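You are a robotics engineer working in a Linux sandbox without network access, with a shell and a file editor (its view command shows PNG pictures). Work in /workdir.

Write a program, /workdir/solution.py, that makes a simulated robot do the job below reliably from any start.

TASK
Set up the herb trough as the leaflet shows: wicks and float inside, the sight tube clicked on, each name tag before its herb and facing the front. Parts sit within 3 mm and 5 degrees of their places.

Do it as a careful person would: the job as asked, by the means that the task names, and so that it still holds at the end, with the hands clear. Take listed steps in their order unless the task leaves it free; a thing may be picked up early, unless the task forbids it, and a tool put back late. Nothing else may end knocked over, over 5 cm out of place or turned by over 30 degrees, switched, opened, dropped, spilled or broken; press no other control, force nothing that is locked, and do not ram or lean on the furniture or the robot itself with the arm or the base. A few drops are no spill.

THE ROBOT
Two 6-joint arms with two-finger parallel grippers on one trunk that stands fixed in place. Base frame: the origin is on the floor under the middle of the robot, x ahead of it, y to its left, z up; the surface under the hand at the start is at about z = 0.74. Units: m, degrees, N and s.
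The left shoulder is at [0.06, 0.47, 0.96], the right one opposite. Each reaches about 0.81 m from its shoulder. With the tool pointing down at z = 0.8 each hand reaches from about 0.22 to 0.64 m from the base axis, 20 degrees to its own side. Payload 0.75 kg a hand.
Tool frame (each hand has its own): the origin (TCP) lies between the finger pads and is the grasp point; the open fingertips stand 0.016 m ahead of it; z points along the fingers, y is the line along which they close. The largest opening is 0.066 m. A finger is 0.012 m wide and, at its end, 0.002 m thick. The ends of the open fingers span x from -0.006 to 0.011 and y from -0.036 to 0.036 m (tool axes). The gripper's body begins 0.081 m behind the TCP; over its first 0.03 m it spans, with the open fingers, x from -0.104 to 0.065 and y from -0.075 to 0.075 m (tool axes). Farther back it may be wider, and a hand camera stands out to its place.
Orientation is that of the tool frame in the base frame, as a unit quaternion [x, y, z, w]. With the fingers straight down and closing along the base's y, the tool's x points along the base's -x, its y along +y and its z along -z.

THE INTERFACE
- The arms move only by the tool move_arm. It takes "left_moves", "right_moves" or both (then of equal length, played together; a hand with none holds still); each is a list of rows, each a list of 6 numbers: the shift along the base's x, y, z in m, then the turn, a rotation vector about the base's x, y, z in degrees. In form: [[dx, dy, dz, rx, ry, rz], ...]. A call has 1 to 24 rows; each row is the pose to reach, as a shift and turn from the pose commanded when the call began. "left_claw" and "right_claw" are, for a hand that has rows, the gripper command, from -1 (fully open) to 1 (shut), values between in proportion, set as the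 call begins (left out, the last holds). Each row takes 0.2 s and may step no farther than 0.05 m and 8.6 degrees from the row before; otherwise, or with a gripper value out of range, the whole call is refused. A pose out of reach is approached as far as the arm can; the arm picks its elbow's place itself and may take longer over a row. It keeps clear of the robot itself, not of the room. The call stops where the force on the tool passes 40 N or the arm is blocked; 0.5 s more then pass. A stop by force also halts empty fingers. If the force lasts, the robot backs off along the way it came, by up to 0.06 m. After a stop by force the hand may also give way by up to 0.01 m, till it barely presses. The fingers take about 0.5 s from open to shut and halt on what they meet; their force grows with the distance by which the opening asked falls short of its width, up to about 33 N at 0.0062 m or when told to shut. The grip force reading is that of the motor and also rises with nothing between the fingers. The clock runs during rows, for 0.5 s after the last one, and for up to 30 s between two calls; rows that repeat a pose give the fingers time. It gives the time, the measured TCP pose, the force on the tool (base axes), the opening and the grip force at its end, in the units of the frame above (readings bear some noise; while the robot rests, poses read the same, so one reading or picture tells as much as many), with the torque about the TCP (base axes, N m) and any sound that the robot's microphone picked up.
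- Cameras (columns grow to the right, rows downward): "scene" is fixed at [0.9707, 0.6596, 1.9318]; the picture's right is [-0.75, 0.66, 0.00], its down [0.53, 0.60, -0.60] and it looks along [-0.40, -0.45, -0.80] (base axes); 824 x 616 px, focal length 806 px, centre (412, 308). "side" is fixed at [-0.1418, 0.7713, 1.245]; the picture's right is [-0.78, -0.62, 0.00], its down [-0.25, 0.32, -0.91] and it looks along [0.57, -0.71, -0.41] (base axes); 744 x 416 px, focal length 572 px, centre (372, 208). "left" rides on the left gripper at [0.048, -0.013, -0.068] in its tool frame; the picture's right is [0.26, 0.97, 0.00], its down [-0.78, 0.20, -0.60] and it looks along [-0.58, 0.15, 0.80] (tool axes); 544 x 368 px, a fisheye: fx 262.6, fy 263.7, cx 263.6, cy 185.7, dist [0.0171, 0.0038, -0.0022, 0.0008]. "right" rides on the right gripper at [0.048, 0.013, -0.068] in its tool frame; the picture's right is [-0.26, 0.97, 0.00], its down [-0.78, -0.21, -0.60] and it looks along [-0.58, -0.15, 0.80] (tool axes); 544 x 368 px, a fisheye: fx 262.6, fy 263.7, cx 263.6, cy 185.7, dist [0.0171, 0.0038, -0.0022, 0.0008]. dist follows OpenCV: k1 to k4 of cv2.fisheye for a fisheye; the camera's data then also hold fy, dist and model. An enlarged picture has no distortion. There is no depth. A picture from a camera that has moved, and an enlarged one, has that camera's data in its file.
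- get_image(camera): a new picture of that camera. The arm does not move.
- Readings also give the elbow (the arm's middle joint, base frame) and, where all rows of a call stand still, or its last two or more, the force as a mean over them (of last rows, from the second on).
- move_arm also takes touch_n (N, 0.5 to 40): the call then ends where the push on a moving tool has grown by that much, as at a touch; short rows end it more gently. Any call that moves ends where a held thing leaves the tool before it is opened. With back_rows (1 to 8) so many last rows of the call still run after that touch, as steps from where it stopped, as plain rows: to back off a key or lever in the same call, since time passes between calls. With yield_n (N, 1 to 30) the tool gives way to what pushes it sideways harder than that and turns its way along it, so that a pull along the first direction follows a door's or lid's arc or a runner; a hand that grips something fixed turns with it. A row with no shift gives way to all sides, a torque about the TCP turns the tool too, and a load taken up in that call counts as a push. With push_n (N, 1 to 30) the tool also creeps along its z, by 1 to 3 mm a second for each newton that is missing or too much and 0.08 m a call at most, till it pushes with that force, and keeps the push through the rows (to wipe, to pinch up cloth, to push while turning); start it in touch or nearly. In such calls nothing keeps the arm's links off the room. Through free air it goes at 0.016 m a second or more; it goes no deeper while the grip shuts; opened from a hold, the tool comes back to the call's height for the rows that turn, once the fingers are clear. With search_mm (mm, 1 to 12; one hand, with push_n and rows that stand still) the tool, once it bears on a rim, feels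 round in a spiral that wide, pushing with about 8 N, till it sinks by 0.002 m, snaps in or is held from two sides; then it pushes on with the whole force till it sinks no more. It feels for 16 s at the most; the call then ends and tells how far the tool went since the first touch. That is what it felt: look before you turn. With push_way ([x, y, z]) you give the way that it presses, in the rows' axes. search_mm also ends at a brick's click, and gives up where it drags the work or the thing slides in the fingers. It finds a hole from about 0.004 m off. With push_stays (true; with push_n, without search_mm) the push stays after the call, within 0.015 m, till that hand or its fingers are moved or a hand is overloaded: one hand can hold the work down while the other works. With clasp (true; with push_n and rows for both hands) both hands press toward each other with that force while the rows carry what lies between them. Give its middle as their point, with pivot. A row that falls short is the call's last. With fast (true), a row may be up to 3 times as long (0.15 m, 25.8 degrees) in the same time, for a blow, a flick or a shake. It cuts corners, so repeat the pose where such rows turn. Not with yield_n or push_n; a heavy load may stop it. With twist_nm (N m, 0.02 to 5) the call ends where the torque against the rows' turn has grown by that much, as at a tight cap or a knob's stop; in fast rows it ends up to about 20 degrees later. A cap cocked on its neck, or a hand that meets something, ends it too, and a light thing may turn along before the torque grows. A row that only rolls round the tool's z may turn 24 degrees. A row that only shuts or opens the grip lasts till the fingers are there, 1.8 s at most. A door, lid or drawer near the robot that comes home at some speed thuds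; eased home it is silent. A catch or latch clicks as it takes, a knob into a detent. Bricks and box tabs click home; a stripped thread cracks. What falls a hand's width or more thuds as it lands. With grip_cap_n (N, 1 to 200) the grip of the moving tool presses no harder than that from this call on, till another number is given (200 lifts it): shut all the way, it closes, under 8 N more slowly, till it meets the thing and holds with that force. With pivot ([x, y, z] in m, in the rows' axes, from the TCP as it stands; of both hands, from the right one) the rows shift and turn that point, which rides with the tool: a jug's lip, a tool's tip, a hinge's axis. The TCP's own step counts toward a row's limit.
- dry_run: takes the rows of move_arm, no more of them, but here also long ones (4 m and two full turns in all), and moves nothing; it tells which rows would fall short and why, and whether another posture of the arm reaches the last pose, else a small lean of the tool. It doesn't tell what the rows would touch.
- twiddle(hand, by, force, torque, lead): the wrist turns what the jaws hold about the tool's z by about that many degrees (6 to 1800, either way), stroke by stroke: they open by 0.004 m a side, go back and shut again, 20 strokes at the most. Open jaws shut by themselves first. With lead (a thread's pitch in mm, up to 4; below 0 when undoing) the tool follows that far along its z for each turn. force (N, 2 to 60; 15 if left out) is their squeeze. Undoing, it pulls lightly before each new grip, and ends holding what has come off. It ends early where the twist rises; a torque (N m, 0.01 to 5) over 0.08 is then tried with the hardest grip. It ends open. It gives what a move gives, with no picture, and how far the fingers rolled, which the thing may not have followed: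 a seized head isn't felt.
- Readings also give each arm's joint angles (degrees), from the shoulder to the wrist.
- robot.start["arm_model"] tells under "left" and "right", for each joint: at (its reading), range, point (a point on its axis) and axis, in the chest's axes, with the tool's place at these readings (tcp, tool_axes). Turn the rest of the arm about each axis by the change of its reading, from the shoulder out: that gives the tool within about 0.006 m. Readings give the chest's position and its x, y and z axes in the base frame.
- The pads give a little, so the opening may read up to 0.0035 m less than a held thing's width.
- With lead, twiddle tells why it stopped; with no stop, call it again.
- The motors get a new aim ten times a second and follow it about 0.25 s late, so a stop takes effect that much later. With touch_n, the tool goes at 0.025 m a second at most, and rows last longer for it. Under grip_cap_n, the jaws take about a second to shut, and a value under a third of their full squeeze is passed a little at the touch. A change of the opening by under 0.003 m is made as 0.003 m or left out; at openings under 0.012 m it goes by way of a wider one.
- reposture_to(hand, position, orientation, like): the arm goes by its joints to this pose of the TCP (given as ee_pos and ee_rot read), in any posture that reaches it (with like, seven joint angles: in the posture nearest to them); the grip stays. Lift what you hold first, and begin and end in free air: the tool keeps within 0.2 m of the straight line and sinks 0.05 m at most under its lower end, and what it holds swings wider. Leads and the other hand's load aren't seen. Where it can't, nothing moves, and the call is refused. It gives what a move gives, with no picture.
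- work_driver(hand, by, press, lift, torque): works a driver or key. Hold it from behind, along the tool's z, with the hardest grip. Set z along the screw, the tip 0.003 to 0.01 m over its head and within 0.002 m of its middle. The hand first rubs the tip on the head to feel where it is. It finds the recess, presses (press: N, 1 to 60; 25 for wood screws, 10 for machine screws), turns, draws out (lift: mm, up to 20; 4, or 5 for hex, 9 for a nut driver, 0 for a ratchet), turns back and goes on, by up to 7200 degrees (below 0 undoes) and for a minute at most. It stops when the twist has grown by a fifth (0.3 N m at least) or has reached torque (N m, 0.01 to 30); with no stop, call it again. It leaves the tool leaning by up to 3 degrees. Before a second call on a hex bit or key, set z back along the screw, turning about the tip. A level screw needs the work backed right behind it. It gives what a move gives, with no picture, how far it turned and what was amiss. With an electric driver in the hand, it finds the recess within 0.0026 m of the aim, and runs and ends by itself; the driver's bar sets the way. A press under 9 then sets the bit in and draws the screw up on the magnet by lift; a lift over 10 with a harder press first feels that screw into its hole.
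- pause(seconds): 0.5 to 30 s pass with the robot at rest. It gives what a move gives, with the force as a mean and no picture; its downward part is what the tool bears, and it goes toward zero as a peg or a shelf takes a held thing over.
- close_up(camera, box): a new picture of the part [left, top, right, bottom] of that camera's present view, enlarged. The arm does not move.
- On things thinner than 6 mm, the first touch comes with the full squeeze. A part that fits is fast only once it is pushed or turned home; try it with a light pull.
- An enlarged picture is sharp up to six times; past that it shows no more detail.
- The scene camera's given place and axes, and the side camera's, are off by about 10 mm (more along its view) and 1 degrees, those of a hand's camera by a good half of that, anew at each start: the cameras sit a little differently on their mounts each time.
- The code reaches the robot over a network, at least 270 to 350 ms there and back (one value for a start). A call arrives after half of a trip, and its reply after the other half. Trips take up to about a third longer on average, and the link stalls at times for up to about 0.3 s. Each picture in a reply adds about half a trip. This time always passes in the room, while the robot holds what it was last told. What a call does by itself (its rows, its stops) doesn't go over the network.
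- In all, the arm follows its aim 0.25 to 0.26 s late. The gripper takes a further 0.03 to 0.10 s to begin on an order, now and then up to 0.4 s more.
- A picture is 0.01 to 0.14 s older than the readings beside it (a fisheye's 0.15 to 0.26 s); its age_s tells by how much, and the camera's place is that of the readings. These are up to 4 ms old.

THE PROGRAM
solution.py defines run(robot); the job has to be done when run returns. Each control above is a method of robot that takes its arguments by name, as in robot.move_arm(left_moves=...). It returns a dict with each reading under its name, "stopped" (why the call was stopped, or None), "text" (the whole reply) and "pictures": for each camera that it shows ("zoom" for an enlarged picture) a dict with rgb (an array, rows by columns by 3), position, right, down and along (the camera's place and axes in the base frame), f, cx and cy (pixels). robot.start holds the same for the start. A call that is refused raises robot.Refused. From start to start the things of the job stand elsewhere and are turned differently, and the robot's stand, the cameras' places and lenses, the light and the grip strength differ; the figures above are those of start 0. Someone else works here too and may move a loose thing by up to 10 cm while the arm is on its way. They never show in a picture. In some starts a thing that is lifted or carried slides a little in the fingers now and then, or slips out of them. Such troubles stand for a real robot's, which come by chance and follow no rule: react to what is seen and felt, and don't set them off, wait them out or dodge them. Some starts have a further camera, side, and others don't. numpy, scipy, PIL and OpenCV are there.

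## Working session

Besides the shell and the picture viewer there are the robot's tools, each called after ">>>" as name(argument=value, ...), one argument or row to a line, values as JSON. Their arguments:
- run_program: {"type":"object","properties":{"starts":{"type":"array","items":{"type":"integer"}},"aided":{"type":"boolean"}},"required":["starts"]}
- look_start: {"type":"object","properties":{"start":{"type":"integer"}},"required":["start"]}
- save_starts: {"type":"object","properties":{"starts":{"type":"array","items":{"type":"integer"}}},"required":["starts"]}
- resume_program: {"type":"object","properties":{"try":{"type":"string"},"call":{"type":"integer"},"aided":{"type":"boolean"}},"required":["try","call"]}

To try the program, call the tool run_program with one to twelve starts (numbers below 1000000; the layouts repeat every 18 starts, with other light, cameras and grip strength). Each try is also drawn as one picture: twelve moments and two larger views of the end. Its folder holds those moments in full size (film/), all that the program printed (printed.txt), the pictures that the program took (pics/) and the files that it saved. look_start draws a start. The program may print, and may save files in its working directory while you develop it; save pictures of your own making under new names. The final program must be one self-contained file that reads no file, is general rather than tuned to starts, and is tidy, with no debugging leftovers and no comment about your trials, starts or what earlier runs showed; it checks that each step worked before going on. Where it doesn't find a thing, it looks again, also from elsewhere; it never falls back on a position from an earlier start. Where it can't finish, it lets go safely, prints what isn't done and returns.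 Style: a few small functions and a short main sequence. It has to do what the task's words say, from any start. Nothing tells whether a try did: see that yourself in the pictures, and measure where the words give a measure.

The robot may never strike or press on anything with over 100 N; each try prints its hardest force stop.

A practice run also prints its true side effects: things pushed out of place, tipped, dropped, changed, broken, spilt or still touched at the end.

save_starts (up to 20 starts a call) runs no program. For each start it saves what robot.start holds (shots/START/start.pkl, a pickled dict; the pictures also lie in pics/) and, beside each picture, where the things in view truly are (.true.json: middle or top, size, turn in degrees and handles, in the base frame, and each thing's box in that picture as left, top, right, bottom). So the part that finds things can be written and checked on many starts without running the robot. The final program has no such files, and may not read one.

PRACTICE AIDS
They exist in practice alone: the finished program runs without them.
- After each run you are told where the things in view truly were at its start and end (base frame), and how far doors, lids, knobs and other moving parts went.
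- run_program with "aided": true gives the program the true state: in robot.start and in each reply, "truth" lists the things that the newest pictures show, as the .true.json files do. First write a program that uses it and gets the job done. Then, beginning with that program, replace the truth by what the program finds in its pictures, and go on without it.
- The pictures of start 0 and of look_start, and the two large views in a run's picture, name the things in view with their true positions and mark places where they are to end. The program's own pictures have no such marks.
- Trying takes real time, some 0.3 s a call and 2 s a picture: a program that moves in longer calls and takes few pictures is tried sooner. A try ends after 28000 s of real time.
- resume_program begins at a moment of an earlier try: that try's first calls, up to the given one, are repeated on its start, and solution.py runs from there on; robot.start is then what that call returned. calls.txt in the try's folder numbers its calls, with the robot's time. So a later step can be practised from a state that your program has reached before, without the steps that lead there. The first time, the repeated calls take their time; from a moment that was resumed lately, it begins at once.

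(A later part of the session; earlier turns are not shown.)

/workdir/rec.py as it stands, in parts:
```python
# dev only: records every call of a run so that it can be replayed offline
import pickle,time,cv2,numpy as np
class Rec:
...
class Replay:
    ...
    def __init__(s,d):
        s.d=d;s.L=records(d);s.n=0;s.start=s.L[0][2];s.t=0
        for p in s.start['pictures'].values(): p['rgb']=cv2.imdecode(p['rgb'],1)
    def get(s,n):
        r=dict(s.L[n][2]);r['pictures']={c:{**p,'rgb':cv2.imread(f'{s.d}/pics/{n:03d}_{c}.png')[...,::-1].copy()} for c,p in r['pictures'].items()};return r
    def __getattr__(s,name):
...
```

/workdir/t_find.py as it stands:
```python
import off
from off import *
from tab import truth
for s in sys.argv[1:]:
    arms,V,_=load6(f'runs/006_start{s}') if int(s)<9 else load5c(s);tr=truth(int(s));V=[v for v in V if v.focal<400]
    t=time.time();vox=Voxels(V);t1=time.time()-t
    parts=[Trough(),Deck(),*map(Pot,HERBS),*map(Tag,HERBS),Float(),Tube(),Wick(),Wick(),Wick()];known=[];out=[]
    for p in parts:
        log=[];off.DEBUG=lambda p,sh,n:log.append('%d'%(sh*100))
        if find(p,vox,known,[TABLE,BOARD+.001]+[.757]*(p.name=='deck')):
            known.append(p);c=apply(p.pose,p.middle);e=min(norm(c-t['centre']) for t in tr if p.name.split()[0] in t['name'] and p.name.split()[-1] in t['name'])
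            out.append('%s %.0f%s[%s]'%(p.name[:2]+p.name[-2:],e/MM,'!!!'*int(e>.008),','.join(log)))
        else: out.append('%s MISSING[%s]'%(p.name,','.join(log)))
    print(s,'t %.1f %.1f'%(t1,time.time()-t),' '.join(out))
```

```bash
cd /workdir && cat src/10_geometry.py src/20_shapes.py
```

```text
"""Sets up the self-watering herb trough with two arms and their hand cameras.

Lengths are in metres and angles in radians; a pose is a 4 x 4 matrix in the base frame.
"""
import functools
import itertools

import cv2
import numpy as np
from scipy import ndimage
from scipy.spatial import ConvexHull
from scipy.spatial.transform import Rotation

MM = 1e-3
DEG = np.pi / 180
X, Y, Z = np.eye(3)
TABLE = 0.740
BOARD = 0.749


class Failed(Exception):
    """A step did not work."""


# ---------------------------------------------------------------- geometry

def turn(axis, angle):
    """Poses turned about the x, y or z axis; angle may be an array."""
    i, j = {'x': (1, 2), 'y': (2, 0), 'z': (0, 1)}[axis]
    pose = np.zeros(np.shape(angle) + (4, 4)) + np.eye(4)
    pose[..., i, i] = pose[..., j, j] = np.cos(angle)
    pose[..., j, i] = np.sin(angle)
    pose[..., i, j] = -np.sin(angle)
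    return pose


def shift(offset):
    pose = np.zeros(np.shape(offset)[:-1] + (4, 4)) + np.eye(4)
    pose[..., :3, 3] = offset
    return pose


def motion(step):
    """The pose given by a shift and a rotation vector."""
    pose = shift(step[:3])
    pose[:3, :3] = cv2.Rodrigues(np.array(step[3:], float))[0]
    return pose


def difference(start, end):
    """The shift and the rotation vector, in base axes, that lead from one pose to another."""
    spin = Rotation.from_matrix(end[:3, :3] @ start[:3, :3].T).as_rotvec()
    return np.r_[end[:3, 3] - start[:3, 3], spin]


def moved(pose, step):
    """The pose after a shift and a turn about its own origin, both in base axes."""
    return shift(pose[:3, 3]) @ motion(step) @ shift(-pose[:3, 3]) @ pose


def apply(pose, points):
    return points @ pose[:3, :3].T + pose[:3, 3]


def norm(vectors):
    return np.linalg.norm(vectors, axis=-1)


def unit(vectors):
    return vectors / (norm(vectors)[..., None] + 1e-12)


def grid(*axes):
    """Every combination of the given coordinates, one to a row."""
    return np.stack(np.meshgrid(*axes, indexing='ij'), -1).reshape(-1, len(axes))


inv = np.linalg.inv


class Chain:
    """Kinematics of one arm, with errors in its joint zeros, its mounting and its link lengths."""
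    SPREAD = np.r_[np.array([1, 1, 1, 4, 4, 4]) * DEG, [1.5 * MM] * 3, [0.5 * DEG] * 3, [0.4 * MM] * 2]
    LIMITS = np.array([[-165, -95, 25, -120, 20, -163], [165, 66, 168, 120, 119, 163]]) * DEG
    CRANK = np.arctan2(0.05955, 0.3)
    HAND = 0.1998

    def __init__(self, shoulder, errors=0 * SPREAD):
        self.zeros = errors[:6]
        self.base = shift(shoulder) @ motion(errors[6:12])
        self.upper, self.fore = errors[12:] + [np.hypot(0.05955, 0.3), 0.3]

    def elbow(self, joints):
        a = (joints + self.zeros).T
        upper_arm = turn('y', a[1] + self.CRANK) @ shift(self.upper * Z)
        return self.base @ turn('z', a[0]) @ upper_arm @ turn('y', a[2] - self.CRANK)

    def tool(self, joints):
        a = (joints + self.zeros).T
        wrist = turn('z', a[3]) @ turn('y', a[4]) @ turn('z', a[5])
        return self.elbow(joints) @ shift(self.fore * Z) @ wrist @ shift(self.HAND * Z)

    def joints(self, tool):
        local = inv(self.base) @ tool
        x, y, z = (local[..., :3, 3] - self.HAND * local[..., :3, 2]).T
        cosine = (x * x + y * y + z * z - self.upper ** 2 - self.fore ** 2) / (2 * self.upper * self.fore)
        bend = np.arccos(np.clip(cosine, -1, 1))
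        waist = np.arctan2(y, x)
        lean = np.arctan2(np.hypot(x, y), z)
        lean = lean - np.arctan2(self.fore * np.sin(bend), self.upper + self.fore * np.cos(bend))
        w = turn('y', -lean - bend) @ turn('z', -waist) @ local
        return np.stack([waist, lean - self.CRANK, bend + self.CRANK,
                         np.arctan2(w[..., 1, 2], w[..., 0, 2]), np.arccos(np.clip(w[..., 2, 2], -1, 1)),
                         np.arctan2(w[..., 2, 1], -w[..., 2, 0])], -1) - self.zeros

    def allows(self, joints, slack=0):
        return ((joints > self.LIMITS[0] - slack) & (joints < self.LIMITS[1] + slack)).all(-1)


# ---------------------------------------------------------------- shapes, given in mm

def ring(z, radius, half_x=0, half_y=0, at=(0, 0)):
    """A level circle, or a rectangle whose corners have that radius."""
    angles = (np.arange(4)[:, None] + np.linspace(0, 1, 6 if radius < 15 else 10)) * np.pi / 2
    corners = np.maximum([half_x - radius, half_y - radius], 0) * [[1, 1], [-1, 1], [-1, -1], [1, -1]]
    points = (corners[:, None] + radius * np.stack([np.cos(angles), np.sin(angles)], -1)).reshape(-1, 2)
    return np.c_[points + at, np.full(len(points), z)]


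def lathe(*profile, at=(0, 0)):
    return np.concatenate([ring(z, radius, at=at) for z, radius in profile])


def spread_out(points, count):
    """That many of the points, as far from each other as may be."""
    chosen, nearest = [], np.full(len(points), np.inf)
    for _ in range(min(count, len(points))):
        chosen.append(nearest.argmax())
        nearest = np.minimum(nearest, norm(points - points[chosen[-1]]))
    return points[chosen]


class Piece:
    """A convex piece. One with a colour is looked for in pictures; a solid one hides things and is kept clear of."""

    def __init__(self, colour, corners, solid=True):
        self.corners = np.unique(np.round(corners, 6), axis=0) * MM
        self.low, self.high = self.corners.min(0), self.corners.max(0)
        self.flat = self.low[2] == self.high[2]
        self.colour, self.solid = colour, solid and not self.flat
        if not self.flat:
            self.hull = ConvexHull(self.corners)
            self.faces = np.unique(self.hull.equations.round(5), axis=0)

    def distance(self, points):
        """About how far outside the points lie, in the piece's own frame; below zero inside."""
        return (points @ self.faces[:, :3].T + self.faces[:, 3]).max(-1)

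    def hides(self, eye, points):
        """Whether the piece lies between the eye and each point, in the piece's own frame."""
        start = self.faces[:, :3] @ eye + self.faces[:, 3] + 0.1 * MM
        rate = (points - eye) @ self.faces[:, :3].T + 1e-12
        cut = -start / rate
        return np.where(rate < 0, cut, 0).max(1, initial=0) < np.where(rate > 0, cut, 1).min(1, initial=1)

    def skin(self, count):
        shares = grid(range(9), range(9), range(9))
        points = shares[shares.sum(1) == 8] / 8 @ self.corners[self.hull.simplices]
        return spread_out(np.r_[self.corners, points.reshape(-1, 3)], count)


def finger_sections(gap, levels):
    """Corners of the cross-sections of both fingers, in the tool's frame."""
    table = np.array([(-80, -24, 22, 8, 27), (-53, -32, 32, 7, 27), (-35, -25, 26, 5, 25), (16, -4, 8, 0, 2)])
    bounds = np.array([np.interp(levels, table[:, 0], column) for column in table.T]).T
    finger = np.concatenate([grid(row[1:3], row[3:5], row[:1]) for row in bounds]) * MM + gap / 2 * Y
    return np.array([finger, finger * [1, -1, 1]])


def hand_body(side):
    """Points on the rail, camera, motor, bracket and wrist of a hand, in the tool's frame."""
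    bracket = [(x, y, z) for x, z in ((-63, -114), (-105, -94), (-116, -118), (-75, -138)) for y in (-27, 27)]
    blocks = [(grid([-24, 14], [-75, 75], [-103, -76]), 50), (grid([40, 67], -13 * side + np.array([-16, 16]), [-96, -68]), 20),
              (grid([-62, 45], [-22, 22], [-132, -100]), 14), (bracket, 22), (grid([-38, 38], [-30, 30], [-230, -132]), 14)]
    return np.concatenate([Piece(None, corners).skin(count) for corners, count in blocks])


POT_PLACES = [(-100, 14), (-20, 14), (60, 14)]
TAG_PLACES = [(-100, -40), (-20, -40), (60, -40)]
GAUGE_PLACE = (118, 23)
HERBS = {'basil': 'white', 'chives': 'yellow', 'sage': 'blue'}
SPINS = turn('z', np.arange(0, 360, 10) * DEG)


class Part:
    """A thing of the job. Its origin is the middle of its foot."""
    stances = [np.eye(4)]  # the ways it may rest on a level surface
    symmetries = np.eye(4)[None]

    def __init__(self, name, pieces):
        self.name, self.pieces, self.pose = name, pieces, None
        self.solids = [piece for piece in pieces if piece.solid]
        self.skin = np.concatenate([piece.skin(20 + int(400 * norm(piece.high - piece.low))) for piece in self.solids])
        self.middle = (self.skin.min(0) + self.skin.max(0)) / 2
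        self.radius = norm(self.skin - self.middle).max()


class Trough(Part):
    def __init__(self):
        pieces = [Piece('clay', np.r_[ring(0, 7, 149.6, 61.3), ring(74.3, 7, 149.7, 61.7)], solid=False)]
        for side in (1, -1):
            pieces += [Piece(None, grid([-146, 146], [side * 57, side * 61], [1, 74])),
                       Piece(None, grid([-146, 146], [side * 51, side * 57], [62, 68])),
                       Piece(None, grid([side * 145, side * 149], [-57, 57], [1, 74]))]
        for at in POT_PLACES:
            pieces += [Piece('light', ring(16, 10.5, at=at)), Piece('dark', ring(15.5, 6.6, at=at))]
        pieces += [Piece('light', ring(16.5, 17.3, at=GAUGE_PLACE)), Piece('dark', ring(16, 13.7, at=GAUGE_PLACE))]
        super().__init__('trough', pieces)


class Deck(Part):
    def __init__(self):
        pieces = [Piece('grey', np.r_[ring(8, 7, 144.8, 57), ring(15, 7, 144.8, 57)]),
                  Piece(None, lathe((0, 7.5), (22.8, 7.5), at=GAUGE_PLACE)), Piece('any', ring(15.1, 11, at=(118, -28)))]
        for colour, hole, slot in zip(HERBS.values(), POT_PLACES, TAG_PLACES):
            pieces += [Piece(colour, ring(15.1, 33.7, at=hole)), Piece('dark', ring(15.1, 0, 7.4, 2.2, at=slot))]
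        super().__init__('deck', pieces)


class Wick(Part):
    stances = [np.eye(4), shift(6 * MM * Z) @ turn('y', np.pi / 2)]
    symmetries = np.r_[SPINS, SPINS @ shift(41 * MM * Z) @ turn('y', np.pi)]

    def __init__(self):
        super().__init__('wick', [Piece('white', lathe((0, 4.5), (1.5, 6), (39.5, 6), (41, 4.5)))])


class Float(Part):
    stances = [np.eye(4), shift(13 * MM * Z) @ turn('y', np.pi / 2)]
    symmetries = SPINS

    def __init__(self):
        super().__init__('float', [Piece('white', lathe((0, 11.5), (1.5, 13), (28.5, 13))),
                                   Piece('red', lathe((28.5, 2.3), (87, 2.3), (88.3, 1)))])


class Tube(Part):
    stances = [np.eye(4), shift(11 * MM * Z) @ turn('y', np.pi / 2)]
    symmetries = SPINS

    def __init__(self):
        super().__init__('sight tube', [Piece('green', lathe((42, 11), (47.2, 11), (50, 8.2))),
                                        Piece('glass', lathe((0, 11), (42, 11)))])


class Pot(Part):
    stances = [np.eye(4), shift(29 * MM * Z) @ turn('y', np.pi / 2)]
    symmetries = SPINS

    def __init__(self, herb):
        super().__init__(f'{herb} pot', [Piece(HERBS[herb], lathe((36, 29.2), (56, 29.2))),
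                                         Piece(HERBS[herb], lathe((0, 20), (23, 24.7), (36, 25.2))),
                                         Piece(None, lathe((56, 12), (78, 24), (108, 24), (114, 16)))])


class Tag(Part):
    stances = [np.eye(4), *(shift(2 * MM * Z) @ turn('x', np.array([np.pi, -np.pi]) / 2))]

    def __init__(self, herb):
        super().__init__(f'{herb} tag', [Piece(HERBS[herb], grid([-22, 22], [-2, 2], [13, 37])),
                                         Piece(None, grid([-7, 7], [-2, 2], [0, 13]))])
```

```bash
cd /workdir && cat src/30_view.py src/35_arm.py src/40_calibrate.py
```

```text
# ---------------------------------------------------------------- pictures

def tone(rgb, colour):
    """How much pixels look like a colour; above zero they count as it."""
    red, green, blue = np.moveaxis(np.log(rgb.astype(np.float32) + 8), -1, 0)
    u, v = red - green, green - blue
    return {
        'white': lambda: 0.28 - np.hypot(u, v) + 0.25 * (green - 5),
        'grey': lambda: 0.2 - np.hypot(u + 0.04, v + 0.04) + 0.3 * np.minimum(green - 4.2, 0),
        'glass': lambda: 0.4 - np.hypot(u, v),
        'blue': lambda: -0.6 * u - 0.8 * v - 0.22,
        'yellow': lambda: np.minimum(v - 2.2 * u - 0.3, 4 * u + 0.5),
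        'green': lambda: 2 * np.minimum(v, 0) - u - 0.15,
        'red': lambda: u - 1.3 * v - 0.25,
        'clay': lambda: u - 0.8 * v - 0.12,
        'wood': lambda: np.minimum(np.minimum(v - 0.24, v - 0.95 * u), 2.2 * u + 0.2 - v),
        'light': lambda: green,
        'dark': lambda: -green,
    }[colour]()


def reported_camera(picture):
    pose = shift(picture['position'])
    axes = np.array([picture['right'], picture['down'], picture['along']]).T
    pose[:3, :3] = Rotation.from_matrix(axes).as_matrix()
    return pose


class View:
    """An enlarged, undistorted picture from a hand camera."""

    def __init__(self, arm, picture):
        self.arm, self.gap, self.rgb = arm, arm.gap, picture['rgb']
        self.focal, self.centre = picture['f'], np.array([picture['cx'], picture['cy']]) - 0.5
        self.reported = reported_camera(picture)
        self.read_mount = inv(arm.read_pose()) @ self.reported
        self.locate()

    def locate(self):
        self.joints = self.arm.nominal.joints(self.reported @ inv(self.arm.read_mount))
        self.tool = self.arm.chain.tool(self.joints)
        self.pose = self.tool @ self.arm.mount
        self.eye = self.pose[:3, 3]

    def unobscured(self):
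        """The pixels that the hand's own fingers leave free."""
        free = np.ones(self.rgb.shape[:2], np.uint8)
        for finger in finger_sections(self.gap, np.linspace(-80, 16, 25)):
            points = apply(self.tool, (finger[:, None] + grid(*[[-MM, MM]] * 3)).reshape(-1, 3))
            pixels = self.pixels(points[self.depth(points) > 5 * MM])
            cv2.fillConvexPoly(free, cv2.convexHull(pixels.astype(np.int32)), 0)
        return free

    def depth(self, points):
        return (points - self.eye) @ self.pose[:3, 2]

    def pixels(self, points):
        local = (points - self.eye) @ self.pose[:3, :3]
        return local[..., :2] / np.maximum(local[..., 2:], 5 * MM) * self.focal + self.centre

    def rays(self, pixels):
        """Lines of sight in the camera's axes."""
        return np.concatenate([(pixels - self.centre) / self.focal, np.ones_like(pixels[..., :1])], -1)

    def on_level(self, pixels, height):
        rays = self.rays(pixels) @ self.pose[:3, :3].T
        return self.eye + rays * (height - self.eye[2]) / np.minimum(rays[..., 2:], -1e-3)

    def frames(self, pixels, margin=3):
        return ((pixels > margin) & (pixels < np.array(self.rgb.shape[1::-1]) - 1 - margin)).all(-1)

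    def colours(self, pixels):
        """The colours at a table of pixels."""
        return cv2.remap(self.rgb, pixels.astype(np.float32), None, cv2.INTER_LINEAR, borderMode=cv2.BORDER_REPLICATE)

    def shows(self, points, parts):
        """Whether each point is in the picture, with neither a finger nor one of the parts before it."""
        pixels = self.pixels(points)
        seen = self.frames(pixels)
        seen[seen] = self.unobscured[tuple(pixels[seen].astype(int).T[::-1])] > 0
        seen[seen] = in_sight(self.eye, points[seen], parts)
        return seen


def in_sight(eye, points, parts):
    """Whether none of the parts lies between the eye and each point."""
    seen, ways = np.ones(len(points), bool), unit(points - eye)
    for part in parts:
        towards = apply(part.pose, part.middle) - eye
        near = (ways @ towards) ** 2 > towards @ towards - part.radius ** 2
        if near.any():
            local = inv(part.pose)
            for piece in part.solids:
                seen[near] &= ~piece.hides(apply(local, eye), apply(local, points[near]))
    return seen


# ---------------------------------------------------------------- moving an arm

WIDEST = 0.066


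class Arm:
    """One arm. Its commands lead the wanted joint angles by what weight and friction take away."""
    FRICTION = np.array([0.17, 0.65, 0.50, 0.16, 0.16, 0.30]) * DEG
    SOFTNESS = np.array([0.165, 0.165, 0.165, 0.55, 0.55, 0.55]) * DEG  # for each N m

    def __init__(self, robot, name):
        self.robot, self.name, self.reading = robot, name, robot.start
        self.side = 1 if name == 'left' else -1
        self.shoulder = np.add(robot.start['arm_model'][name]['point'][1], robot.start['chest position'])
        self.nominal = self.chain = Chain(self.shoulder)
        self.lens = robot.start['pictures'][name]
        self.read_mount = self.mount = inv(self.read_pose()) @ reported_camera(self.lens)
        self.command = shift(self.nominal.tool(self.joints + self.sag(self.joints))[:3, 3]) @ turn('y', np.pi)
        self.lead = np.array([-self.FRICTION, self.FRICTION])

    def read_pose(self):
        pose = shift(self.reading[self.name + '_ee_pos'])
        pose[:3, :3] = Rotation.from_quat(self.reading[self.name + '_ee_rot']).as_matrix()
        return pose

    @property
    def joints(self):
        return self.nominal.joints(self.read_pose())

    @property
    def tool(self):
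        return self.chain.tool(self.joints)

    @property
    def gap(self):
        return self.reading[self.name + '_finger_gap']

    def posture(self, x, y, z, heading, lean):
        """Joint angles for a tool pose given for the left arm (angles in degrees), mirrored for the right one."""
        pose = shift([x, self.side * y, z]) @ turn('z', self.side * heading * DEG) @ turn('y', np.pi - lean * DEG)
        return self.chain.joints(pose)

    def sag(self, joints, push=0):
        """How far each joint gives under the arm's weight while the tool pushes down with that force."""
        nudged = joints + 1e-4 * np.eye(7, 6)
        tool = self.nominal.tool(nudged)
        energy = 8.9 * self.nominal.elbow(nudged)[:, 2, 3] + 10.8 * tool[:, 2] @ [-0.007, 0, -0.139, 1]
        energy -= push * tool[:, 2, 3]
        return self.SOFTNESS * (energy[:6] - energy[6]) / 1e-4

    def send(self, poses, **options):
        for first in range(0, len(poses), 24):
            batch = poses[first:first + 24]
            rows = [(difference(self.command, pose) / [1, 1, 1, DEG, DEG, DEG]).tolist() for pose in batch]
            self.reading = self.robot.move_arm(**{self.name + '_moves': rows}, **options)
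            self.command = batch[-1]
            if self.reading['stopped'] or 'out of reach' in self.reading['text']:
                self.command = self.nominal.tool(self.joints + self.sag(self.joints))
                raise Failed(f"the {self.name} arm was stopped: {self.reading['stopped'] or 'out of reach'}")

    def follow(self, path, speed=0.18, push=0, gap=None):
        """Moves through a list of joint angles, and ends pushing down with the given force."""
        aims, before, way = [], self.joints, np.zeros(6)
        for joints in path:
            if abs(joints - before).max() > 0:
                way = np.clip((joints - before) / (0.06 * DEG), -1, 1) ** 3
            lead = self.lead.mean(0) + way * (self.lead[1] - self.lead[0]) / 2
            between = self.subdivide(before, joints, speed * 0.2)
            aims += [step + self.sag(step) + lead for step in between]
            before = joints
        aims += [joints + self.sag(joints, force) + lead for force in np.linspace(0, push, 2 + int(push / 3))[1:]]
        aims = [self.nominal.joints(self.command)] + aims
        poses = self.nominal.tool(np.concatenate([self.subdivide(a, b, 0.048, 8.4) for a, b in zip(aims, aims[1:])]))
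        self.send(poses, **({} if gap is None else {self.name + '_claw': 1 - 2 * gap / WIDEST}))
        return way

    def subdivide(self, start, end, length, degrees=7):
        for count in itertools.count(1):
            steps = np.linspace(start, end, count + 1)
            change = np.diff(self.nominal.tool(steps), axis=0)
            turned = np.linalg.norm(change[:, :3, :3], axis=(1, 2)).max() / np.sqrt(2)
            if norm(change[:, :3, 3]).max() < length and turned < degrees * DEG:
                return steps[1:]

    def glide(self, path, **options):
        """Follows a path through free air, and learns from where it ends how far each joint trails."""
        way = self.follow(path, **options)
        self.lead += 0.45 * np.clip(path[-1] - self.joints, -DEG, DEG) * [way < -0.9, way > 0.9]
        half = np.clip((self.lead[1] - self.lead[0]) / 2, 0.5 * self.FRICTION, 1.3 * self.FRICTION + 0.1 * DEG)
        self.lead = self.lead.mean(0) + [-half, half]

    def line(self, goal):
        """Joint angles along the straight way from here to a tool pose."""
        start = self.tool
        step = difference(start, goal)
        shares = np.linspace(0, 1, 2 + int(norm(step[:3]) / 0.02))[1:]
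        path = self.chain.joints(np.array([moved(start, share * step) for share in shares]))
        if not self.chain.allows(path, slack=5 * DEG).all():
            raise Failed(f'the {self.name} arm does not reach there')
        return path

    def settle(self, goal, point, across=0.7 * MM, upward=1.2 * MM):
        """Brings a point that rides with the tool to its place; the wrist, having least friction, does the last bit."""
        tolerance = np.array([across, across, upward, 1.2 * DEG, 1.2 * DEG, 1.2 * DEG])

        def error(joints):
            return difference(self.chain.tool(joints) @ shift(point), goal @ shift(point)) / tolerance

        for _ in range(7):
            now = self.joints
            if abs(error(now)).max() < 1:
                break
            wrist = now + np.r_[0, 0, 0, solve(lambda x: 3 * error(now + np.r_[0, 0, 0, x * DEG]), np.zeros(3), 2) * DEG]
            self.glide([wrist if abs(error(wrist)).max() < 0.9 else self.chain.joints(goal)])

    def set_gap(self, gap):
        self.send([self.command] * 4, **{self.name + '_claw': 1 - 2 * gap / WIDEST})

    def look(self, points=None):
        """An enlarged picture round some points, or a wide one."""
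        centre, half = np.array([self.lens['cx'], 0]), 175
        if points is not None:
            local = apply(inv(self.tool @ self.mount), points)
            pixels = unit(local[:, :2]) * np.arccos(unit(local)[:, 2:]) * self.lens['f']
            pixels = np.clip(pixels + [self.lens['cx'], self.lens['cy']], 0, self.lens['rgb'].shape[1::-1])
            centre, half = (pixels.min(0) + pixels.max(0)) / 2, np.clip(np.ptp(pixels, axis=0).max() / 2 + 15, 50, half)
        centre = np.clip(centre, half, np.array(self.lens['rgb'].shape[1::-1]) - half)
        box = np.r_[centre - half, centre + half].astype(int).tolist()
        return View(self, self.robot.close_up(camera=self.name, box=box)['pictures']['zoom'])


# ---------------------------------------------------------------- calibration on the grain of the table

def grain_features(view, step=1.2 * MM):
    """Pixels and descriptors of features, found in the picture as it would look from straight above."""
    low = np.maximum(view.eye[:2] - 0.38, [0.16, -0.72])
    high = np.minimum(view.eye[:2] + 0.38, [0.85, 0.65])
    xs, ys = np.arange(low[0], high[0], step), np.arange(low[1], high[1], step)
    pixels = view.pixels(grid(xs, ys, [TABLE])).reshape(len(xs), len(ys), 2).astype(np.float32)
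    flat = np.log(cv2.remap(view.rgb, pixels, None, cv2.INTER_LINEAR).astype(np.float32) + 8)
    warmth = cv2.blur(flat[..., 0] - flat[..., 2], (3, 3))
    usable = cv2.erode((view.frames(pixels) & (warmth > 0.3)).astype(np.float32), np.ones((3, 3)))

    def smooth(image, sigma):
        return cv2.GaussianBlur(image * usable, (0, 0), sigma) / (cv2.GaussianBlur(usable, (0, 0), sigma) + 1e-4)

    detail = flat[..., :2].mean(-1)
    detail = (detail - smooth(detail, 6)) * usable
    detail = np.clip(128 + 40 * detail / np.sqrt(smooth(detail ** 2, 8) + 1e-4), 0, 255).astype(np.uint8)
    sift = cv2.SIFT_create(2500, edgeThreshold=15)
    spots = {point.pt: cv2.KeyPoint(*point.pt, point.size, 0, 0, point.octave)
             for point in sift.detect(detail, cv2.erode(usable, np.ones((9, 9))).astype(np.uint8))}
    spots, descriptors = sift.compute(detail, list(spots.values()))
    if len(spots) < 20:
        return np.zeros((0, 2)), np.zeros((0, 128), np.uint8)
    places = np.array([spot.pt[::-1] for spot in spots]) * step + low
    return view.pixels(np.c_[places, np.full(len(places), TABLE)]), descriptors.astype(np.uint8)


def match_views(first, second, features):
    """Pairs of pixels that show the same spots of the table or the boards."""
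    (pixels_a, codes_a), (pixels_b, codes_b) = features[first], features[second]
    a = first.on_level(pixels_a, TABLE)[:, :2].astype(np.float32)
    b = second.on_level(pixels_b, TABLE)[:, :2].astype(np.float32)
    near = (a * a).sum(1)[:, None] + (b * b).sum(1) - 2 * a @ b.T < 0.09 ** 2
    if near.any(1).sum() < 50:
        return pixels_a[:0], pixels_b[:0]
    likeness = unit(codes_a.astype(np.float32)) @ unit(codes_b.astype(np.float32)).T * near
    j = likeness.argmax(1)
    i = np.flatnonzero((likeness.argmax(0)[j] == np.arange(len(j))) & (likeness.max(1) > 0.9))
    if len(i) > 15:
        i = i[cv2.findHomography(a[i] / MM, b[j[i]] / MM, cv2.RANSAC, 3.0)[1].ravel() > 0]
    i = i[::1 + len(i) // 80] if len(i) > 15 else i[:0]
    return pixels_a[i], pixels_b[j[i]]


def crossings(cameras, which, rays):
    """Where matched lines of sight meet: the point, how badly they miss, and the spread of its height."""
    eyes = cameras[which, :3, 3]
    ways = np.einsum('nkij,nkj->nki', cameras[which, :3, :3], rays)
    ways = ways / ways[..., 2:]
    feet = eyes + ways * (TABLE - eyes[..., 2:])
    apart, parallax = feet[:, 0] - feet[:, 1], ways[:, 1] - ways[:, 0]
    along = unit(parallax)
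    height = (apart * along).sum(1) / (norm(parallax) + 1e-9)
    blur = 0.002 * (eyes[..., 2] - TABLE).mean(1)
    return feet.mean(1) + height[:, None] * Z, np.cross(apart, along)[:, 2] / blur, blur / (norm(parallax) + 1e-9)


def levels_of(points, spread):
    """Tells for each point, of a cloud that may be tilted a little, whether it lies on the table or a board."""
    basis = np.c_[points[:, :2] - points[:, :2].mean(0), np.ones(len(points))]
    sure = np.flatnonzero(spread < 2 * MM)
    sure = sure[::1 + len(sure) // 500]
    planes = grid(np.arange(-30, 31, 6), np.arange(-18, 19, 3), np.arange(-12, 13)) * MM
    heights = points[sure, 2] - planes @ basis[sure].T
    misfit = np.minimum(np.minimum(abs(heights - TABLE), abs(heights - BOARD)), 3 * MM)
    heights = points[:, 2] - basis @ planes[misfit.sum(1).argmin()]
    return heights > (TABLE + BOARD) / 2


def solve(residuals, start, rounds):
    """Robust least squares for unknowns that are scaled to a prior spread of one, as the residuals are."""
    x = start
    for _ in range(rounds):
        r = residuals(x)
        slopes = np.array([(residuals(x + 1e-4 * e) - r) / 1e-4 for e in np.eye(len(x))])
        weighted = min(1, 1000 / len(r)) * slopes / (1 + (r / max(2.0, 3 * np.median(abs(r)))) ** 2)
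        x = x - np.linalg.solve(weighted @ slopes.T + np.eye(len(x)), weighted @ r + x)
    return x


def calibrate(arms, views):
    """Finds the errors of both arms and their camera mounts from overlapping pictures of the table."""
    mount_spread = np.r_[5 * MM, 5 * MM, 10 * MM, [0.5 * DEG] * 3]
    features = {view: grain_features(view) for view in views}
    which, rays = [], []
    for (i, first), (j, second) in itertools.combinations(enumerate(views), 2):
        a, b = match_views(first, second, features)
        which += [(i, j)] * len(a)
        rays.append(np.stack([first.rays(a), second.rays(b)], 1))
    which, rays = np.array(which), np.concatenate(rays)
    if len(which) < 300:
        raise Failed('too little of the table was recognised to calibrate the arms')
    for arm in arms:
        steps = [difference(arm.read_mount, view.read_mount) for view in views if view.arm is arm]
        arm.read_mount = moved(arm.read_mount, np.mean(steps, 0))

    def meet(x):
        for arm, errors in zip(arms, x[1:].reshape(len(arms), -1)):
            arm.chain = Chain(arm.shoulder, errors[:-6] * Chain.SPREAD)
            arm.mount = arm.read_mount @ motion(errors[-6:] * mount_spread)
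        for view in views:
            view.locate()
        return crossings(np.array([view.pose for view in views]), which, rays)

    def residuals(x, on_board, doubt):
        points, miss, spread = meet(x)
        levels = TABLE + on_board * (BOARD - TABLE + x[0] * MM)
        return np.r_[miss, (points[:, 2] - levels) / spread * np.minimum(1, first_spread / doubt)]

    x = np.zeros(1 + len(arms) * (len(Chain.SPREAD) + 6))
    first_spread = meet(x)[2]
    x = solve(lambda x: residuals(x, 0.3, 30 * MM), x, 5)
    for doubt in (2 * MM, 0.3 * MM):
        on_board = levels_of(meet(x)[0], first_spread)
        x = solve(lambda x: residuals(x, on_board, doubt), x, 3)
    return x, which, meet(x)
```

```bash
cd /workdir && cat src/50_fit.py src/55_find.py dev_survey.py build.py mont.py
```

```text
# ---------------------------------------------------------------- fitting a part's outline to the edges in pictures

def outline(part, view, others):
    """Points on the part (in its own frame) that lie on a visible outline, their normals in the picture and colours."""
    eye, found = apply(inv(part.pose), view.eye), []
    for piece in part.pieces:
        if piece.colour is None:
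            continue
        ways = piece.corners - eye
        axis = unit(np.clip(eye, piece.low, piece.high) - eye)
        across = np.linalg.svd(axis[None])[2][1:]
        order = cv2.convexHull((ways @ across.T / (ways @ axis + 1e-9)[:, None]).astype(np.float32), returnPoints=False)
        loop = piece.corners[np.r_[order.ravel(), order[0]]]
        length = np.r_[0, np.cumsum(norm(np.diff(loop, axis=0)))]
        stations = np.linspace(0.3 * MM, length[-1], 30 + int(150 * length[-1]), endpoint=False)
        edge = np.searchsorted(length, stations) - 1
        along = unit(loop[edge + 1] - loop[edge])
        points = loop[edge] + along * (stations - length[edge])[:, None]
        out = unit(np.cross(points - eye, along))
        out *= np.sign(((points - piece.corners.mean(0)) * out).sum(1))[:, None]
        pixels, ahead, outside = view.pixels(apply(part.pose, np.array([points, points + MM * along, points + MM * out])))
        normals = unit(ahead - pixels)[:, ::-1] * [1, -1]
        normals *= np.sign((normals * (outside - pixels)).sum(1))[:, None]
        keep = np.ones(len(points), bool)
        for other in part.solids:
            if other is not piece and other.colour == piece.colour:
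                keep &= ~other.hides(eye, eye + 5 * (points + 1.5 * MM * out - eye))
        found.append((points[keep], normals[keep], np.full(keep.sum(), piece.colour)))
    points, normals, colours = map(np.concatenate, zip(*found))
    seen = view.shows(apply(part.pose, points), [part, *others])
    return points[seen], normals[seen], colours[seen]


def find_edges(view, points, normals, colours, reach):
    """How far out along each normal the best edge of the right colour lies, in pixels, and how clear it is."""
    pixel = max(1.0, view.focal / 600)
    span = np.maximum(reach * view.focal / view.depth(points), 2.5 * pixel)
    step = max(0.5 * pixel, span.max() / 40)
    offsets = np.arange(-int(span.max() / step) - 5, int(span.max() / step) + 6) * step
    lines = view.pixels(points)[:, None] + normals[:, None] * offsets[:, None]
    sideways = normals[:, None, ::-1] * [pixel, -pixel]
    rgb = np.mean([view.colours(lines + k * sideways) for k in (-1, 0, 1)], 0)
    roots = np.sqrt(rgb)
    sharpness = norm(roots[:, 6:-2] - roots[:, 2:-6])
    agreement = np.ones_like(sharpness)
    for colour in set(colours) - {'any'}:
        tones = tone(rgb[colours == colour], colour)
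        inside = 1 if colour in ('light', 'dark') else np.clip(1.3 + 4 * tones[:, :-8], 0, 1)
        agreement[colours == colour] = np.clip((tones[:, :-8] - tones[:, 8:]) / 0.12, 0, 1) * inside
    offsets = offsets[4:-4]
    peaks = (sharpness >= np.roll(sharpness, 1, 1)) & (sharpness >= np.roll(sharpness, -1, 1)) & (abs(offsets) <= span[:, None])
    merit = np.minimum(sharpness, np.sqrt(sharpness)) * agreement * peaks
    best = np.clip((merit * (1 - 0.5 * abs(offsets) / span[:, None])).argmax(1), 1, len(offsets) - 2)
    rows = np.arange(len(best))
    before, top, after = (sharpness[rows, best + k] for k in (-1, 0, 1))
    fraction = np.clip((after - before) / np.maximum(2 * (2 * top - before - after), 1e-6), -1, 1)
    return offsets[best] + step * fraction, np.minimum(merit[rows, best] / 0.8, 1)


def fit(part, views, others, freedom, reach=5 * MM):
    """Moves the part's pose onto the edges in the views; returns the share of its outline that is confirmed.

    Each row of freedom is a step (shift and turn) by which the pose may well be off.
    """
    start, x = part.pose, np.zeros(len(freedom))
    for stage, reach in enumerate(np.geomspace(reach, 1.2 * MM, 6)):
        if stage % 3 == 0:
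            outlines = [(view, *outline(part, view, others)) for view in views]
        rows = [edge_equations(part, *entry, reach) for entry in outlines if len(entry[1])]
        if not rows:
            return 0.0
        slopes, misses, clarity, blur = map(np.concatenate, zip(*rows))
        slopes, change = slopes @ freedom.T, 0 * x
        for scale in (1, 0.5, 0.25, 0.25):
            weights = clarity ** 2 / (1 + ((misses - slopes @ change) / (scale * reach + blur)) ** 2) ** 2
            weighted = slopes.T * weights / (2 * blur + 0.1 * reach) ** 2
            change = np.linalg.solve(weighted @ slopes + np.eye(len(x)), weighted @ misses - x)
        x = x + change
        part.pose = moved(start, x @ freedom)
    return ((abs(misses - slopes @ change) < 2.5 * blur) & (clarity > 0.4)).sum() / (len(misses) + 5)


def edge_equations(part, view, points, normals, colours, reach):
    """For each outline point: how a step moves it outward, how far out its edge lies, how clear and how blurred."""
    points = apply(part.pose, points)
    misses, clarity = find_edges(view, points, normals, colours, reach)
    pixel = view.depth(points) / view.focal
    outward = np.c_[normals, -(normals * view.rays(view.pixels(points))[:, :2]).sum(1)] @ view.pose[:3, :3].T
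    return np.c_[outward, np.cross(points - part.pose[:3, 3], outward)], misses * pixel, clarity, 0.2 * MM + 0.4 * pixel


def slack(across, upward, tilt, spin):
    """The freedom of a resting thing, from mm and degrees."""
    return np.diag([across * MM, across * MM, upward * MM, tilt * DEG, tilt * DEG, spin * DEG])


# ---------------------------------------------------------------- finding parts

class Voxels:
    """The space over the table, with how well the views agree on each colour in each cell."""
    CELL = np.array([3, 3, 6]) * MM
    ORIGIN = np.array([0.15, -0.75, TABLE + 3 * MM])
    SIZE = (230, 470, 22)
    COLOURS = ('wood', 'white', 'grey', 'blue', 'yellow', 'green', 'red', 'clay')

    def __init__(self, views):
        self.views = views
        self.counts = self.tally({view: [tone(view.rgb, colour) > 0 for colour in self.COLOURS] + [True] for view in views})

    def tally(self, masks):
        """For each kind of mask, in how many views a cell falls on it."""
        counts = np.zeros((len(masks[self.views[0]]), self.SIZE[2], *self.SIZE[:2]), np.uint8)
        for view in self.views:
            bits = sum((mask * view.unobscured).astype(np.uint16) << k for k, mask in enumerate(masks[view]))
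            lens = np.array([[view.focal, 0, view.centre[0]], [0, view.focal, view.centre[1]], Z])
            for level in range(self.SIZE[2]):
                plane = np.c_[self.CELL * Y, self.CELL * X, self.ORIGIN + level * self.CELL * Z - view.eye]
                warp = lens @ view.pose[:3, :3].T @ plane
                flat = cv2.warpPerspective(bits, warp, self.SIZE[1::-1], flags=cv2.INTER_NEAREST | cv2.WARP_INVERSE_MAP)
                flat *= np.arange(self.SIZE[1]) * warp[2, 0] > -np.arange(self.SIZE[0])[:, None] * warp[2, 1] - warp[2, 2]
                for k in range(len(counts)):
                    counts[k, level] += flat & (1 << k) > 0
        return np.moveaxis(counts, 1, -1)

    def votes(self, colour):
        count = self.counts[self.COLOURS.index(colour)].astype(np.float32)
        return count / (0.8 * (count + self.counts[0]) + np.float32(0.2) * self.counts[-1] + 0.5)

    def candidates(self, part, supports):
        """Poses in which the part's first piece fills cells of its colour and has none round it, best first."""
        piece, found = part.pieces[0], []
        votes = self.votes(piece.colour).ravel()
        middle = (piece.low + piece.high) / 2
        skin = piece.skin(60) - middle
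        normals = piece.faces[((skin * 1.01 + middle) @ piece.faces[:, :3].T + piece.faces[:, 3]).argmax(1), :3]
        strides = np.array([self.SIZE[1] * self.SIZE[2], self.SIZE[2], 1])
        large = part.radius > 0.1
        for stance, support in itertools.product(part.stances, supports):
            height = support + apply(stance, middle)[2]
            cells = grid(*[range(0, size, 1 + 2 * large) for size in self.SIZE[:2]], [round((height - self.ORIGIN[2]) / self.CELL[2])])
            cells = cells[votes.take(cells @ strides, mode='clip') > 0.2]
            round_about = len(part.symmetries) > 1 and abs(stance[2, 2]) > 0.9
            for heading in [0] if round_about else np.arange(0, 360, 5 if large else 15) * DEG:
                pose = turn('z', heading) @ stance
                points, out = skin @ pose[:3, :3].T, normals @ pose[:3, :3].T
                inner, outer = (votes.take((cells @ strides)[:, None] + np.rint(probe / self.CELL).astype(int) @ strides, mode='clip').mean(1)
                                for probe in (points - 2 * MM * out, (points + 7 * MM * out)[abs(out[:, 2]) < 0.8]))
                merit = inner - outer
                for _ in range(6 if len(cells) else 0):
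                    best = merit.argmax()
                    place = np.r_[(self.ORIGIN + cells[best] * self.CELL)[:2], height]
                    found.append((merit[best], shift(place - apply(pose, middle)) @ pose))
                    merit[norm(cells - cells[best]) < 8] = -1
        return [pose for merit, pose in sorted(found, key=lambda entry: -entry[0]) if merit > 0.1]


def overlaps(part, others):
    """Whether the part reaches well into another."""
    points = apply(part.pose, part.skin)
    return any((piece.distance(apply(inv(other.pose), points)) < -1.5 * MM).mean() > 0.2 for other in others for piece in other.solids)


def best_views(part, views, others, count=6):
    """The views that show the part best, from different sides."""
    points, chosen = apply(part.pose, part.pieces[0].corners), []
    merit = np.array([view.shows(points, others).mean() ** 2 / norm(view.eye - points[0]) for view in views])
    ways = unit(np.array([view.eye for view in views]) - points[0])
    while len(chosen) < count and merit.max() > 0.3:
        chosen.append(views[merit.argmax()])
        merit *= np.minimum(norm(ways - ways[merit.argmax()]) / 0.4, 1)
    return chosen


def find(part, voxels, others, supports):
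    """Gives the part the pose at which the views show it best; returns whether they do show it."""
    tried, best, best_share = [], None, 0.5
    probes = np.array([[0, 0, 0], 0.05 * Z, 0.04 * X * (len(part.symmetries) == 1)])
    for pose in voxels.candidates(part, supports):
        part.pose = pose
        if any(norm(apply(pose, probes) - old).max() < 0.025 for old in tried) or overlaps(part, others):
            continue
        tried.append(apply(pose, probes))
        views = best_views(part, voxels.views, others)
        lying = abs(pose[2, 2]) < 0.9
        share = fit(part, views, others, slack(8, 4, 8 if lying else 0.5, 10), 6 * MM + 0.06 * part.radius)
        DEBUG(part, share, len(views))
        if share > best_share and len(views) > 1 and not overlaps(part, others):
            best, best_share = part.pose, share
        if len(tried) >= (3 if best_share > 0.7 else 10):
            break
    part.pose = best
    return best is not None
import sys; sys.path.insert(0,'/workdir')
from rec import Rec
REST = (0.28, 0.40, 1.02, 0, 0)
SURVEY = [(0.27, 0.42, 1.02, 20, -12), (0.40, 0.40, 1.02, 55, 3), (0.55, 0.42, 1.01, 20, 0), (0.44, 0.34, 0.96, -30, -15),
          (0.57, 0.28, 1.00, -20, 8), (0.40, 0.22, 0.96, 25, 15), (0.27, 0.22, 1.02, -40, -15), (0.27, 0.04, 1.00, -15, -8),
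          (0.38, 0.02, 0.95, -95, 20), (0.44, 0.06, 1.00, 0, 15), (0.55, 0.06, 0.97, -45, 28), (0.55, 0.13, 1.00, -80, 27),
          (0.52, 0.26, 0.95, 50, 35), (0.52, 0.36, 0.94, -10, 40)]
def run(robot):
    robot=Rec(robot);arms=[Arm(robot,n) for n in('left','right')]
    for a in arms: a.glide([a.posture(*REST)],gap=WIDEST)
    for a in arms:
        E=[]
        for p in SURVEY:
            q=a.posture(*p);a.glide([q]);a.look();E.append(q-a.joints)
        print(a.name,(np.std(E,0)/DEG).round(2),end=' ')
        for p in ((0.5,0.05,0.92,-45,30),(0.4,0.3,0.92,-10,0)):
            G=a.chain.tool(a.posture(*p));a.glide([a.chain.joints(shift(.05*Z)@G)]);a.glide(a.line(G));n=robot.n;a.settle(G,.03*Z);n=robot.n-n
            e=difference(a.tool@shift(.03*Z),G@shift(.03*Z));H=shift(-.02*Z)@a.tool;a.follow(a.line(H),speed=.03)
            print(n,(e[:3]/MM).round(1),(difference(a.tool@shift(.03*Z),H@shift(.03*Z))[:3]/MM).round(1),end=' ')
        print()
        a.glide([a.posture(*REST)])
import glob,sys
s=''.join(open(f).read() for f in sorted(glob.glob('/workdir/src/[0-9]*.py')))
for d in sys.argv[1:]: s+='\n\n'+open(d).read()
open('/workdir/solution.py','w').write(s);compile(s,'solution.py','exec');print(s.count('\n'),'lines')
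import sys,numpy as np,cv2
from PIL import Image
def mont(ims,cols,out,w=None,labels=None):
    ims=[np.array(Image.open(i).convert('RGB')) if isinstance(i,str) else i for i in ims]
    if w: ims=[cv2.resize(i,(w,int(i.shape[0]*w/i.shape[1])),interpolation=cv2.INTER_AREA if w<i.shape[1] else cv2.INTER_CUBIC) for i in ims]
    H=max(i.shape[0] for i in ims);W=max(i.shape[1] for i in ims)
    rows=-(-len(ims)//cols)
    M=np.zeros((rows*H,cols*W,3),np.uint8)
    for k,i in enumerate(ims):
        M[k//cols*H:k//cols*H+i.shape[0],k%cols*W:k%cols*W+i.shape[1]]=i
        if labels: cv2.putText(M,str(labels[k]),(k%cols*W+3,k//cols*H+14),0,0.5,(0,255,255),1)
    Image.fromarray(M).save(out)
if __name__=='__main__':
    mont(sys.argv[4:],int(sys.argv[2]),sys.argv[1],int(sys.argv[3]) or None,[s.split('/')[-1][:-4] for s in sys.argv[4:]])
```

```bash
cd /workdir && sed -i 's/pics\/{n:03d}_{c}/pics\/{n+1:03d}_{c}/' rec.py && cat tab.py && (timeout 550 python3 t_find.py 0 1 2 > /tmp/a.txt 2>&1 & timeout 550 python3 t_find.py 3 4 5 > /tmp/b.txt 2>&1; wait; cat /tmp/a.txt /tmp/b.txt)
```

```text
import json,pickle,numpy as np,glob
def truth(s):
    out=[]
    for f in sorted(glob.glob(f'shots/{s}/pics/000_*.true.json')):
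        for x in json.load(open(f))['things']:
            key=(x['name'],tuple(x.get('centre',x.get('top',[]))))
            m=[i for i,y in enumerate(out) if (y['name'],tuple(y.get('centre',y.get('top',[]))))==key]
            if not m: out.append(x)
            elif 'size' in x: out[m[0]]=x
    return out
if __name__=='__main__':
  for name in ['herb trough','trough deck','trough deck board','herb pot board','gauge float','sight tube','basil pot','chives pot','sage pot','basil name tag','sage name tag','wick stick']:
    print('==',name)
    for s in range(18):
        print('  ',s,' | '.join(f"{x.get('centre')} y{x.get('yaw')} t{x.get('tilt')}" for x in truth(s) if x['name']==name))
  print(set(x['name'] for s in range(18) for x in truth(s)))
  print([x for s in range(18) for x in truth(s) if 'size' not in x])
  for s in range(18):
    d=pickle.load(open(f'shots/{s}/start.pkl','rb'))
    print(s, d['left_ee_pos'], d['right_ee_pos'], d['chest position'], {k:(np.round(v['position'],2).tolist(),v['f']) for k,v in d['pictures'].items() if k in('scene','side')},d['arm_model']['left']['point'][1])
[ WARN:0@0.233] global loadsave.cpp:275 findDecoder imread_('runs/006_start0/pics/009_zoom.png'): can't open/read file: check file path/integrity
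Traceback (most recent call last):
  File "/workdir/t_find.py", line 5, in <module>
    arms,V,_=load6(f'runs/006_start{s}') if int(s)<9 else load5c(s);tr=truth(int(s));V=[v for v in V if v.focal<400]
             ~~~~~^^^^^^^^^^^^^^^^^^^^^^
  File "/workdir/off.py", line 46, in load6
    if k.get('camera')==a.name and len(V)<28: V.append(View(a,R.get(n)['pictures']['zoom']))
                                                              ~~~~~^^^
  File "/workdir/rec.py", line 25, in get
    r=dict(s.L[n][2]);r['pictures']={c:{**p,'rgb':cv2.imread(f'{s.d}/pics/{n+1:03d}_{c}.png')[...,::-1].copy()} for c,p in r['pictures'].items()};return r
                                                  ~~~~~~~~~~~~~~~~~~~~~~~~~~~~~~~~~~~~~~~~~~~^^^^^^^^^^
TypeError: 'NoneType' object is not subscriptable
[ WARN:0@0.236] global loadsave.cpp:275 findDecoder imread_('runs/006_start3/pics/009_zoom.png'): can't open/read file: check file path/integrity
Traceback (most recent call last):
  File "/workdir/t_find.py", line 5, in <module>
    arms,V,_=load6(f'runs/006_start{s}') if int(s)<9 else load5c(s);tr=truth(int(s));V=[v for v in V if v.focal<400]
             ~~~~~^^^^^^^^^^^^^^^^^^^^^^
  File "/workdir/off.py", line 46, in load6
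    if k.get('camera')==a.name and len(V)<28: V.append(View(a,R.get(n)['pictures']['zoom']))
                                                              ~~~~~^^^
  File "/workdir/rec.py", line 25, in get
    r=dict(s.L[n][2]);r['pictures']={c:{**p,'rgb':cv2.imread(f'{s.d}/pics/{n+1:03d}_{c}.png')[...,::-1].copy()} for c,p in r['pictures'].items()};return r
                                                  ~~~~~~~~~~~~~~~~~~~~~~~~~~~~~~~~~~~~~~~~~~~^^^^^^^^^^
TypeError: 'NoneType' object is not subscriptable
```

View /workdir/start0/pics/000_scene.png

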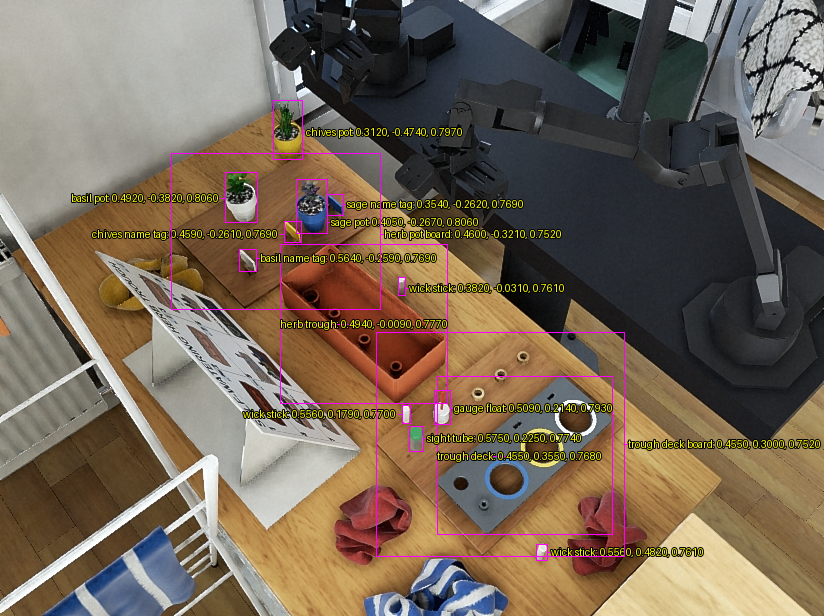

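```bash
cd /workdir && ls runs/006_start0/pics/*zoom.png | wc -l; ls runs/006_start0/pics/*zoom.png | xargs -n1 basename | tr '\n' ' '; grep -c close_up runs/006_start0/calls.txt; ls runs/006_start0; du -sh runs/006_start0; df -h /workdir | tail -1
```

```text
28
005_zoom.png 007_zoom.png 010_zoom.png 012_zoom.png 015_zoom.png 017_zoom.png 020_zoom.png 022_zoom.png 025_zoom.png 027_zoom.png 030_zoom.png 032_zoom.png 035_zoom.png 037_zoom.png 055_zoom.png 057_zoom.png 060_zoom.png 062_zoom.png 065_zoom.png 067_zoom.png 070_zoom.png 072_zoom.png 075_zoom.png 077_zoom.png 080_zoom.png 082_zoom.png 085_zoom.png 087_zoom.png 28
calls.txt
film
film.png
pics
printed.txt
rec.pkl
solution.py
22M	runs/006_start0
/dev/vda        252G  2.3G   79G   3% /
```

```bash
cd /workdir && python3 - <<'E'
s=open('rec.py').read()
s=s.replace("import pickle,time,cv2","import pickle,time,glob,cv2")
s=s.replace("s.n=0;s.start=s.L[0][2];s.t=0\n","s.n=0;s.start=s.L[0][2];s.t=0\n        s.files=dict(zip([n for n,e in enumerate(s.L) if e[0]=='close_up'],sorted(glob.glob(d+'/pics/*_zoom.png'),key=lambda f:int(f.split('/')[-1].split('_')[0]))))\n")
s=s.replace("cv2.imread(f'{s.d}/pics/{n+1:03d}_{c}.png')","cv2.imread(s.files[n])")
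open('rec.py','w').write(s)
E
(timeout 550 python3 t_find.py 0 1 2 > /tmp/a.txt 2>&1 & timeout 550 python3 t_find.py 3 4 5 > /tmp/b.txt 2>&1; wait; cat /tmp/a.txt /tmp/b.txt)
```

```text
0 t 0.6 10.0 trgh 2[90,16,26] deck 2[98,35,24] baot 2[91,17,16] chot 2[86,32,22] saot 2[95,22,29] baag 2[98,48,58] chag 1[92,95,41] saag 2[91,91,34] flat 2[93,27,24] sibe 2[89,29,0] wick 3[89,90,64] wick 3[89,95,64] wick 3[89,95,64]
1 t 0.6 11.0 trgh 4[86,34,29] deck 7[96,29,21] baot 0[91,27,47] chot 3[34,95,20] saot 1[96,9,4] baag 2[98,98,42] chag 2[46,47,44,96] saag 2[96,94,27] flat 5[27,91,36] sibe 5[88,31,1] wick 5[90,89,97] wick 5[90,89,94] wick 5[90,89,94]
2 t 0.5 9.7 trgh 3[40,21,84] deck 4[20,20,97] baot 5[92,26,47] chot 4[85,28,16] saot 5[18,2,11,14,87] baag 4[45,44,40,51,62,35,98] chag 4[96,35,32] saag 3[92,91,46] flat 4[91,36,41] sibe 4[92,30,0] wick 3[98,97,80] wick 2[97,97,80] wick 2[97,97,80]
3 t 0.7 10.1 trgh 3[90,32,38] deck 4[97,37,9] baot 4[19,53,17,27,89] chives pot MISSING[39,16,40,19,26,27,30,23,15,35] saot 2[96,17,21] baag 2[98,58,53] chag 1[97,36,23] saag 2[96,21,95] flat 4[96,30,40] sibe 5[88,25,42] wick 3[86,92,93] wick 4[86,92,90] wick 4[86,94,90]
4 t 0.6 9.4 trgh 6[91,46,38] deck 3[96,16,17] baot 8!!![90,48,15] chot 10!!![87,37,24] saot 11!!![97,20,16] baag 9!!![51,98,42] chag 8!!![95,96,42] saag 9!!![92,91,40] flat 4[92,37,17] sibe 4[91,30,0] wick 4[96,90,94] wick 4[96,90,94] wick 4[95,90,94]
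5 t 0.6 12.9 trough MISSING[27,32,20,17,15,20,18,24,31,16] deck 2[97,33,25] baot 576!!![24,55,18,26,17,33,25,16,30,27] chives pot MISSING[19,18,15,36,16,19,16,34,24,28] saot 5[33,15,0,5,11,4,36,33,67,26] baag 4[97,97,38] chag 4[97,98,32] saag 4[92,93,33] flat 2[90,24,28] sibe 2[84,37,36] wick 3[35,91,33] wick 3[35,92,33] wick 3[35,92,33]
```

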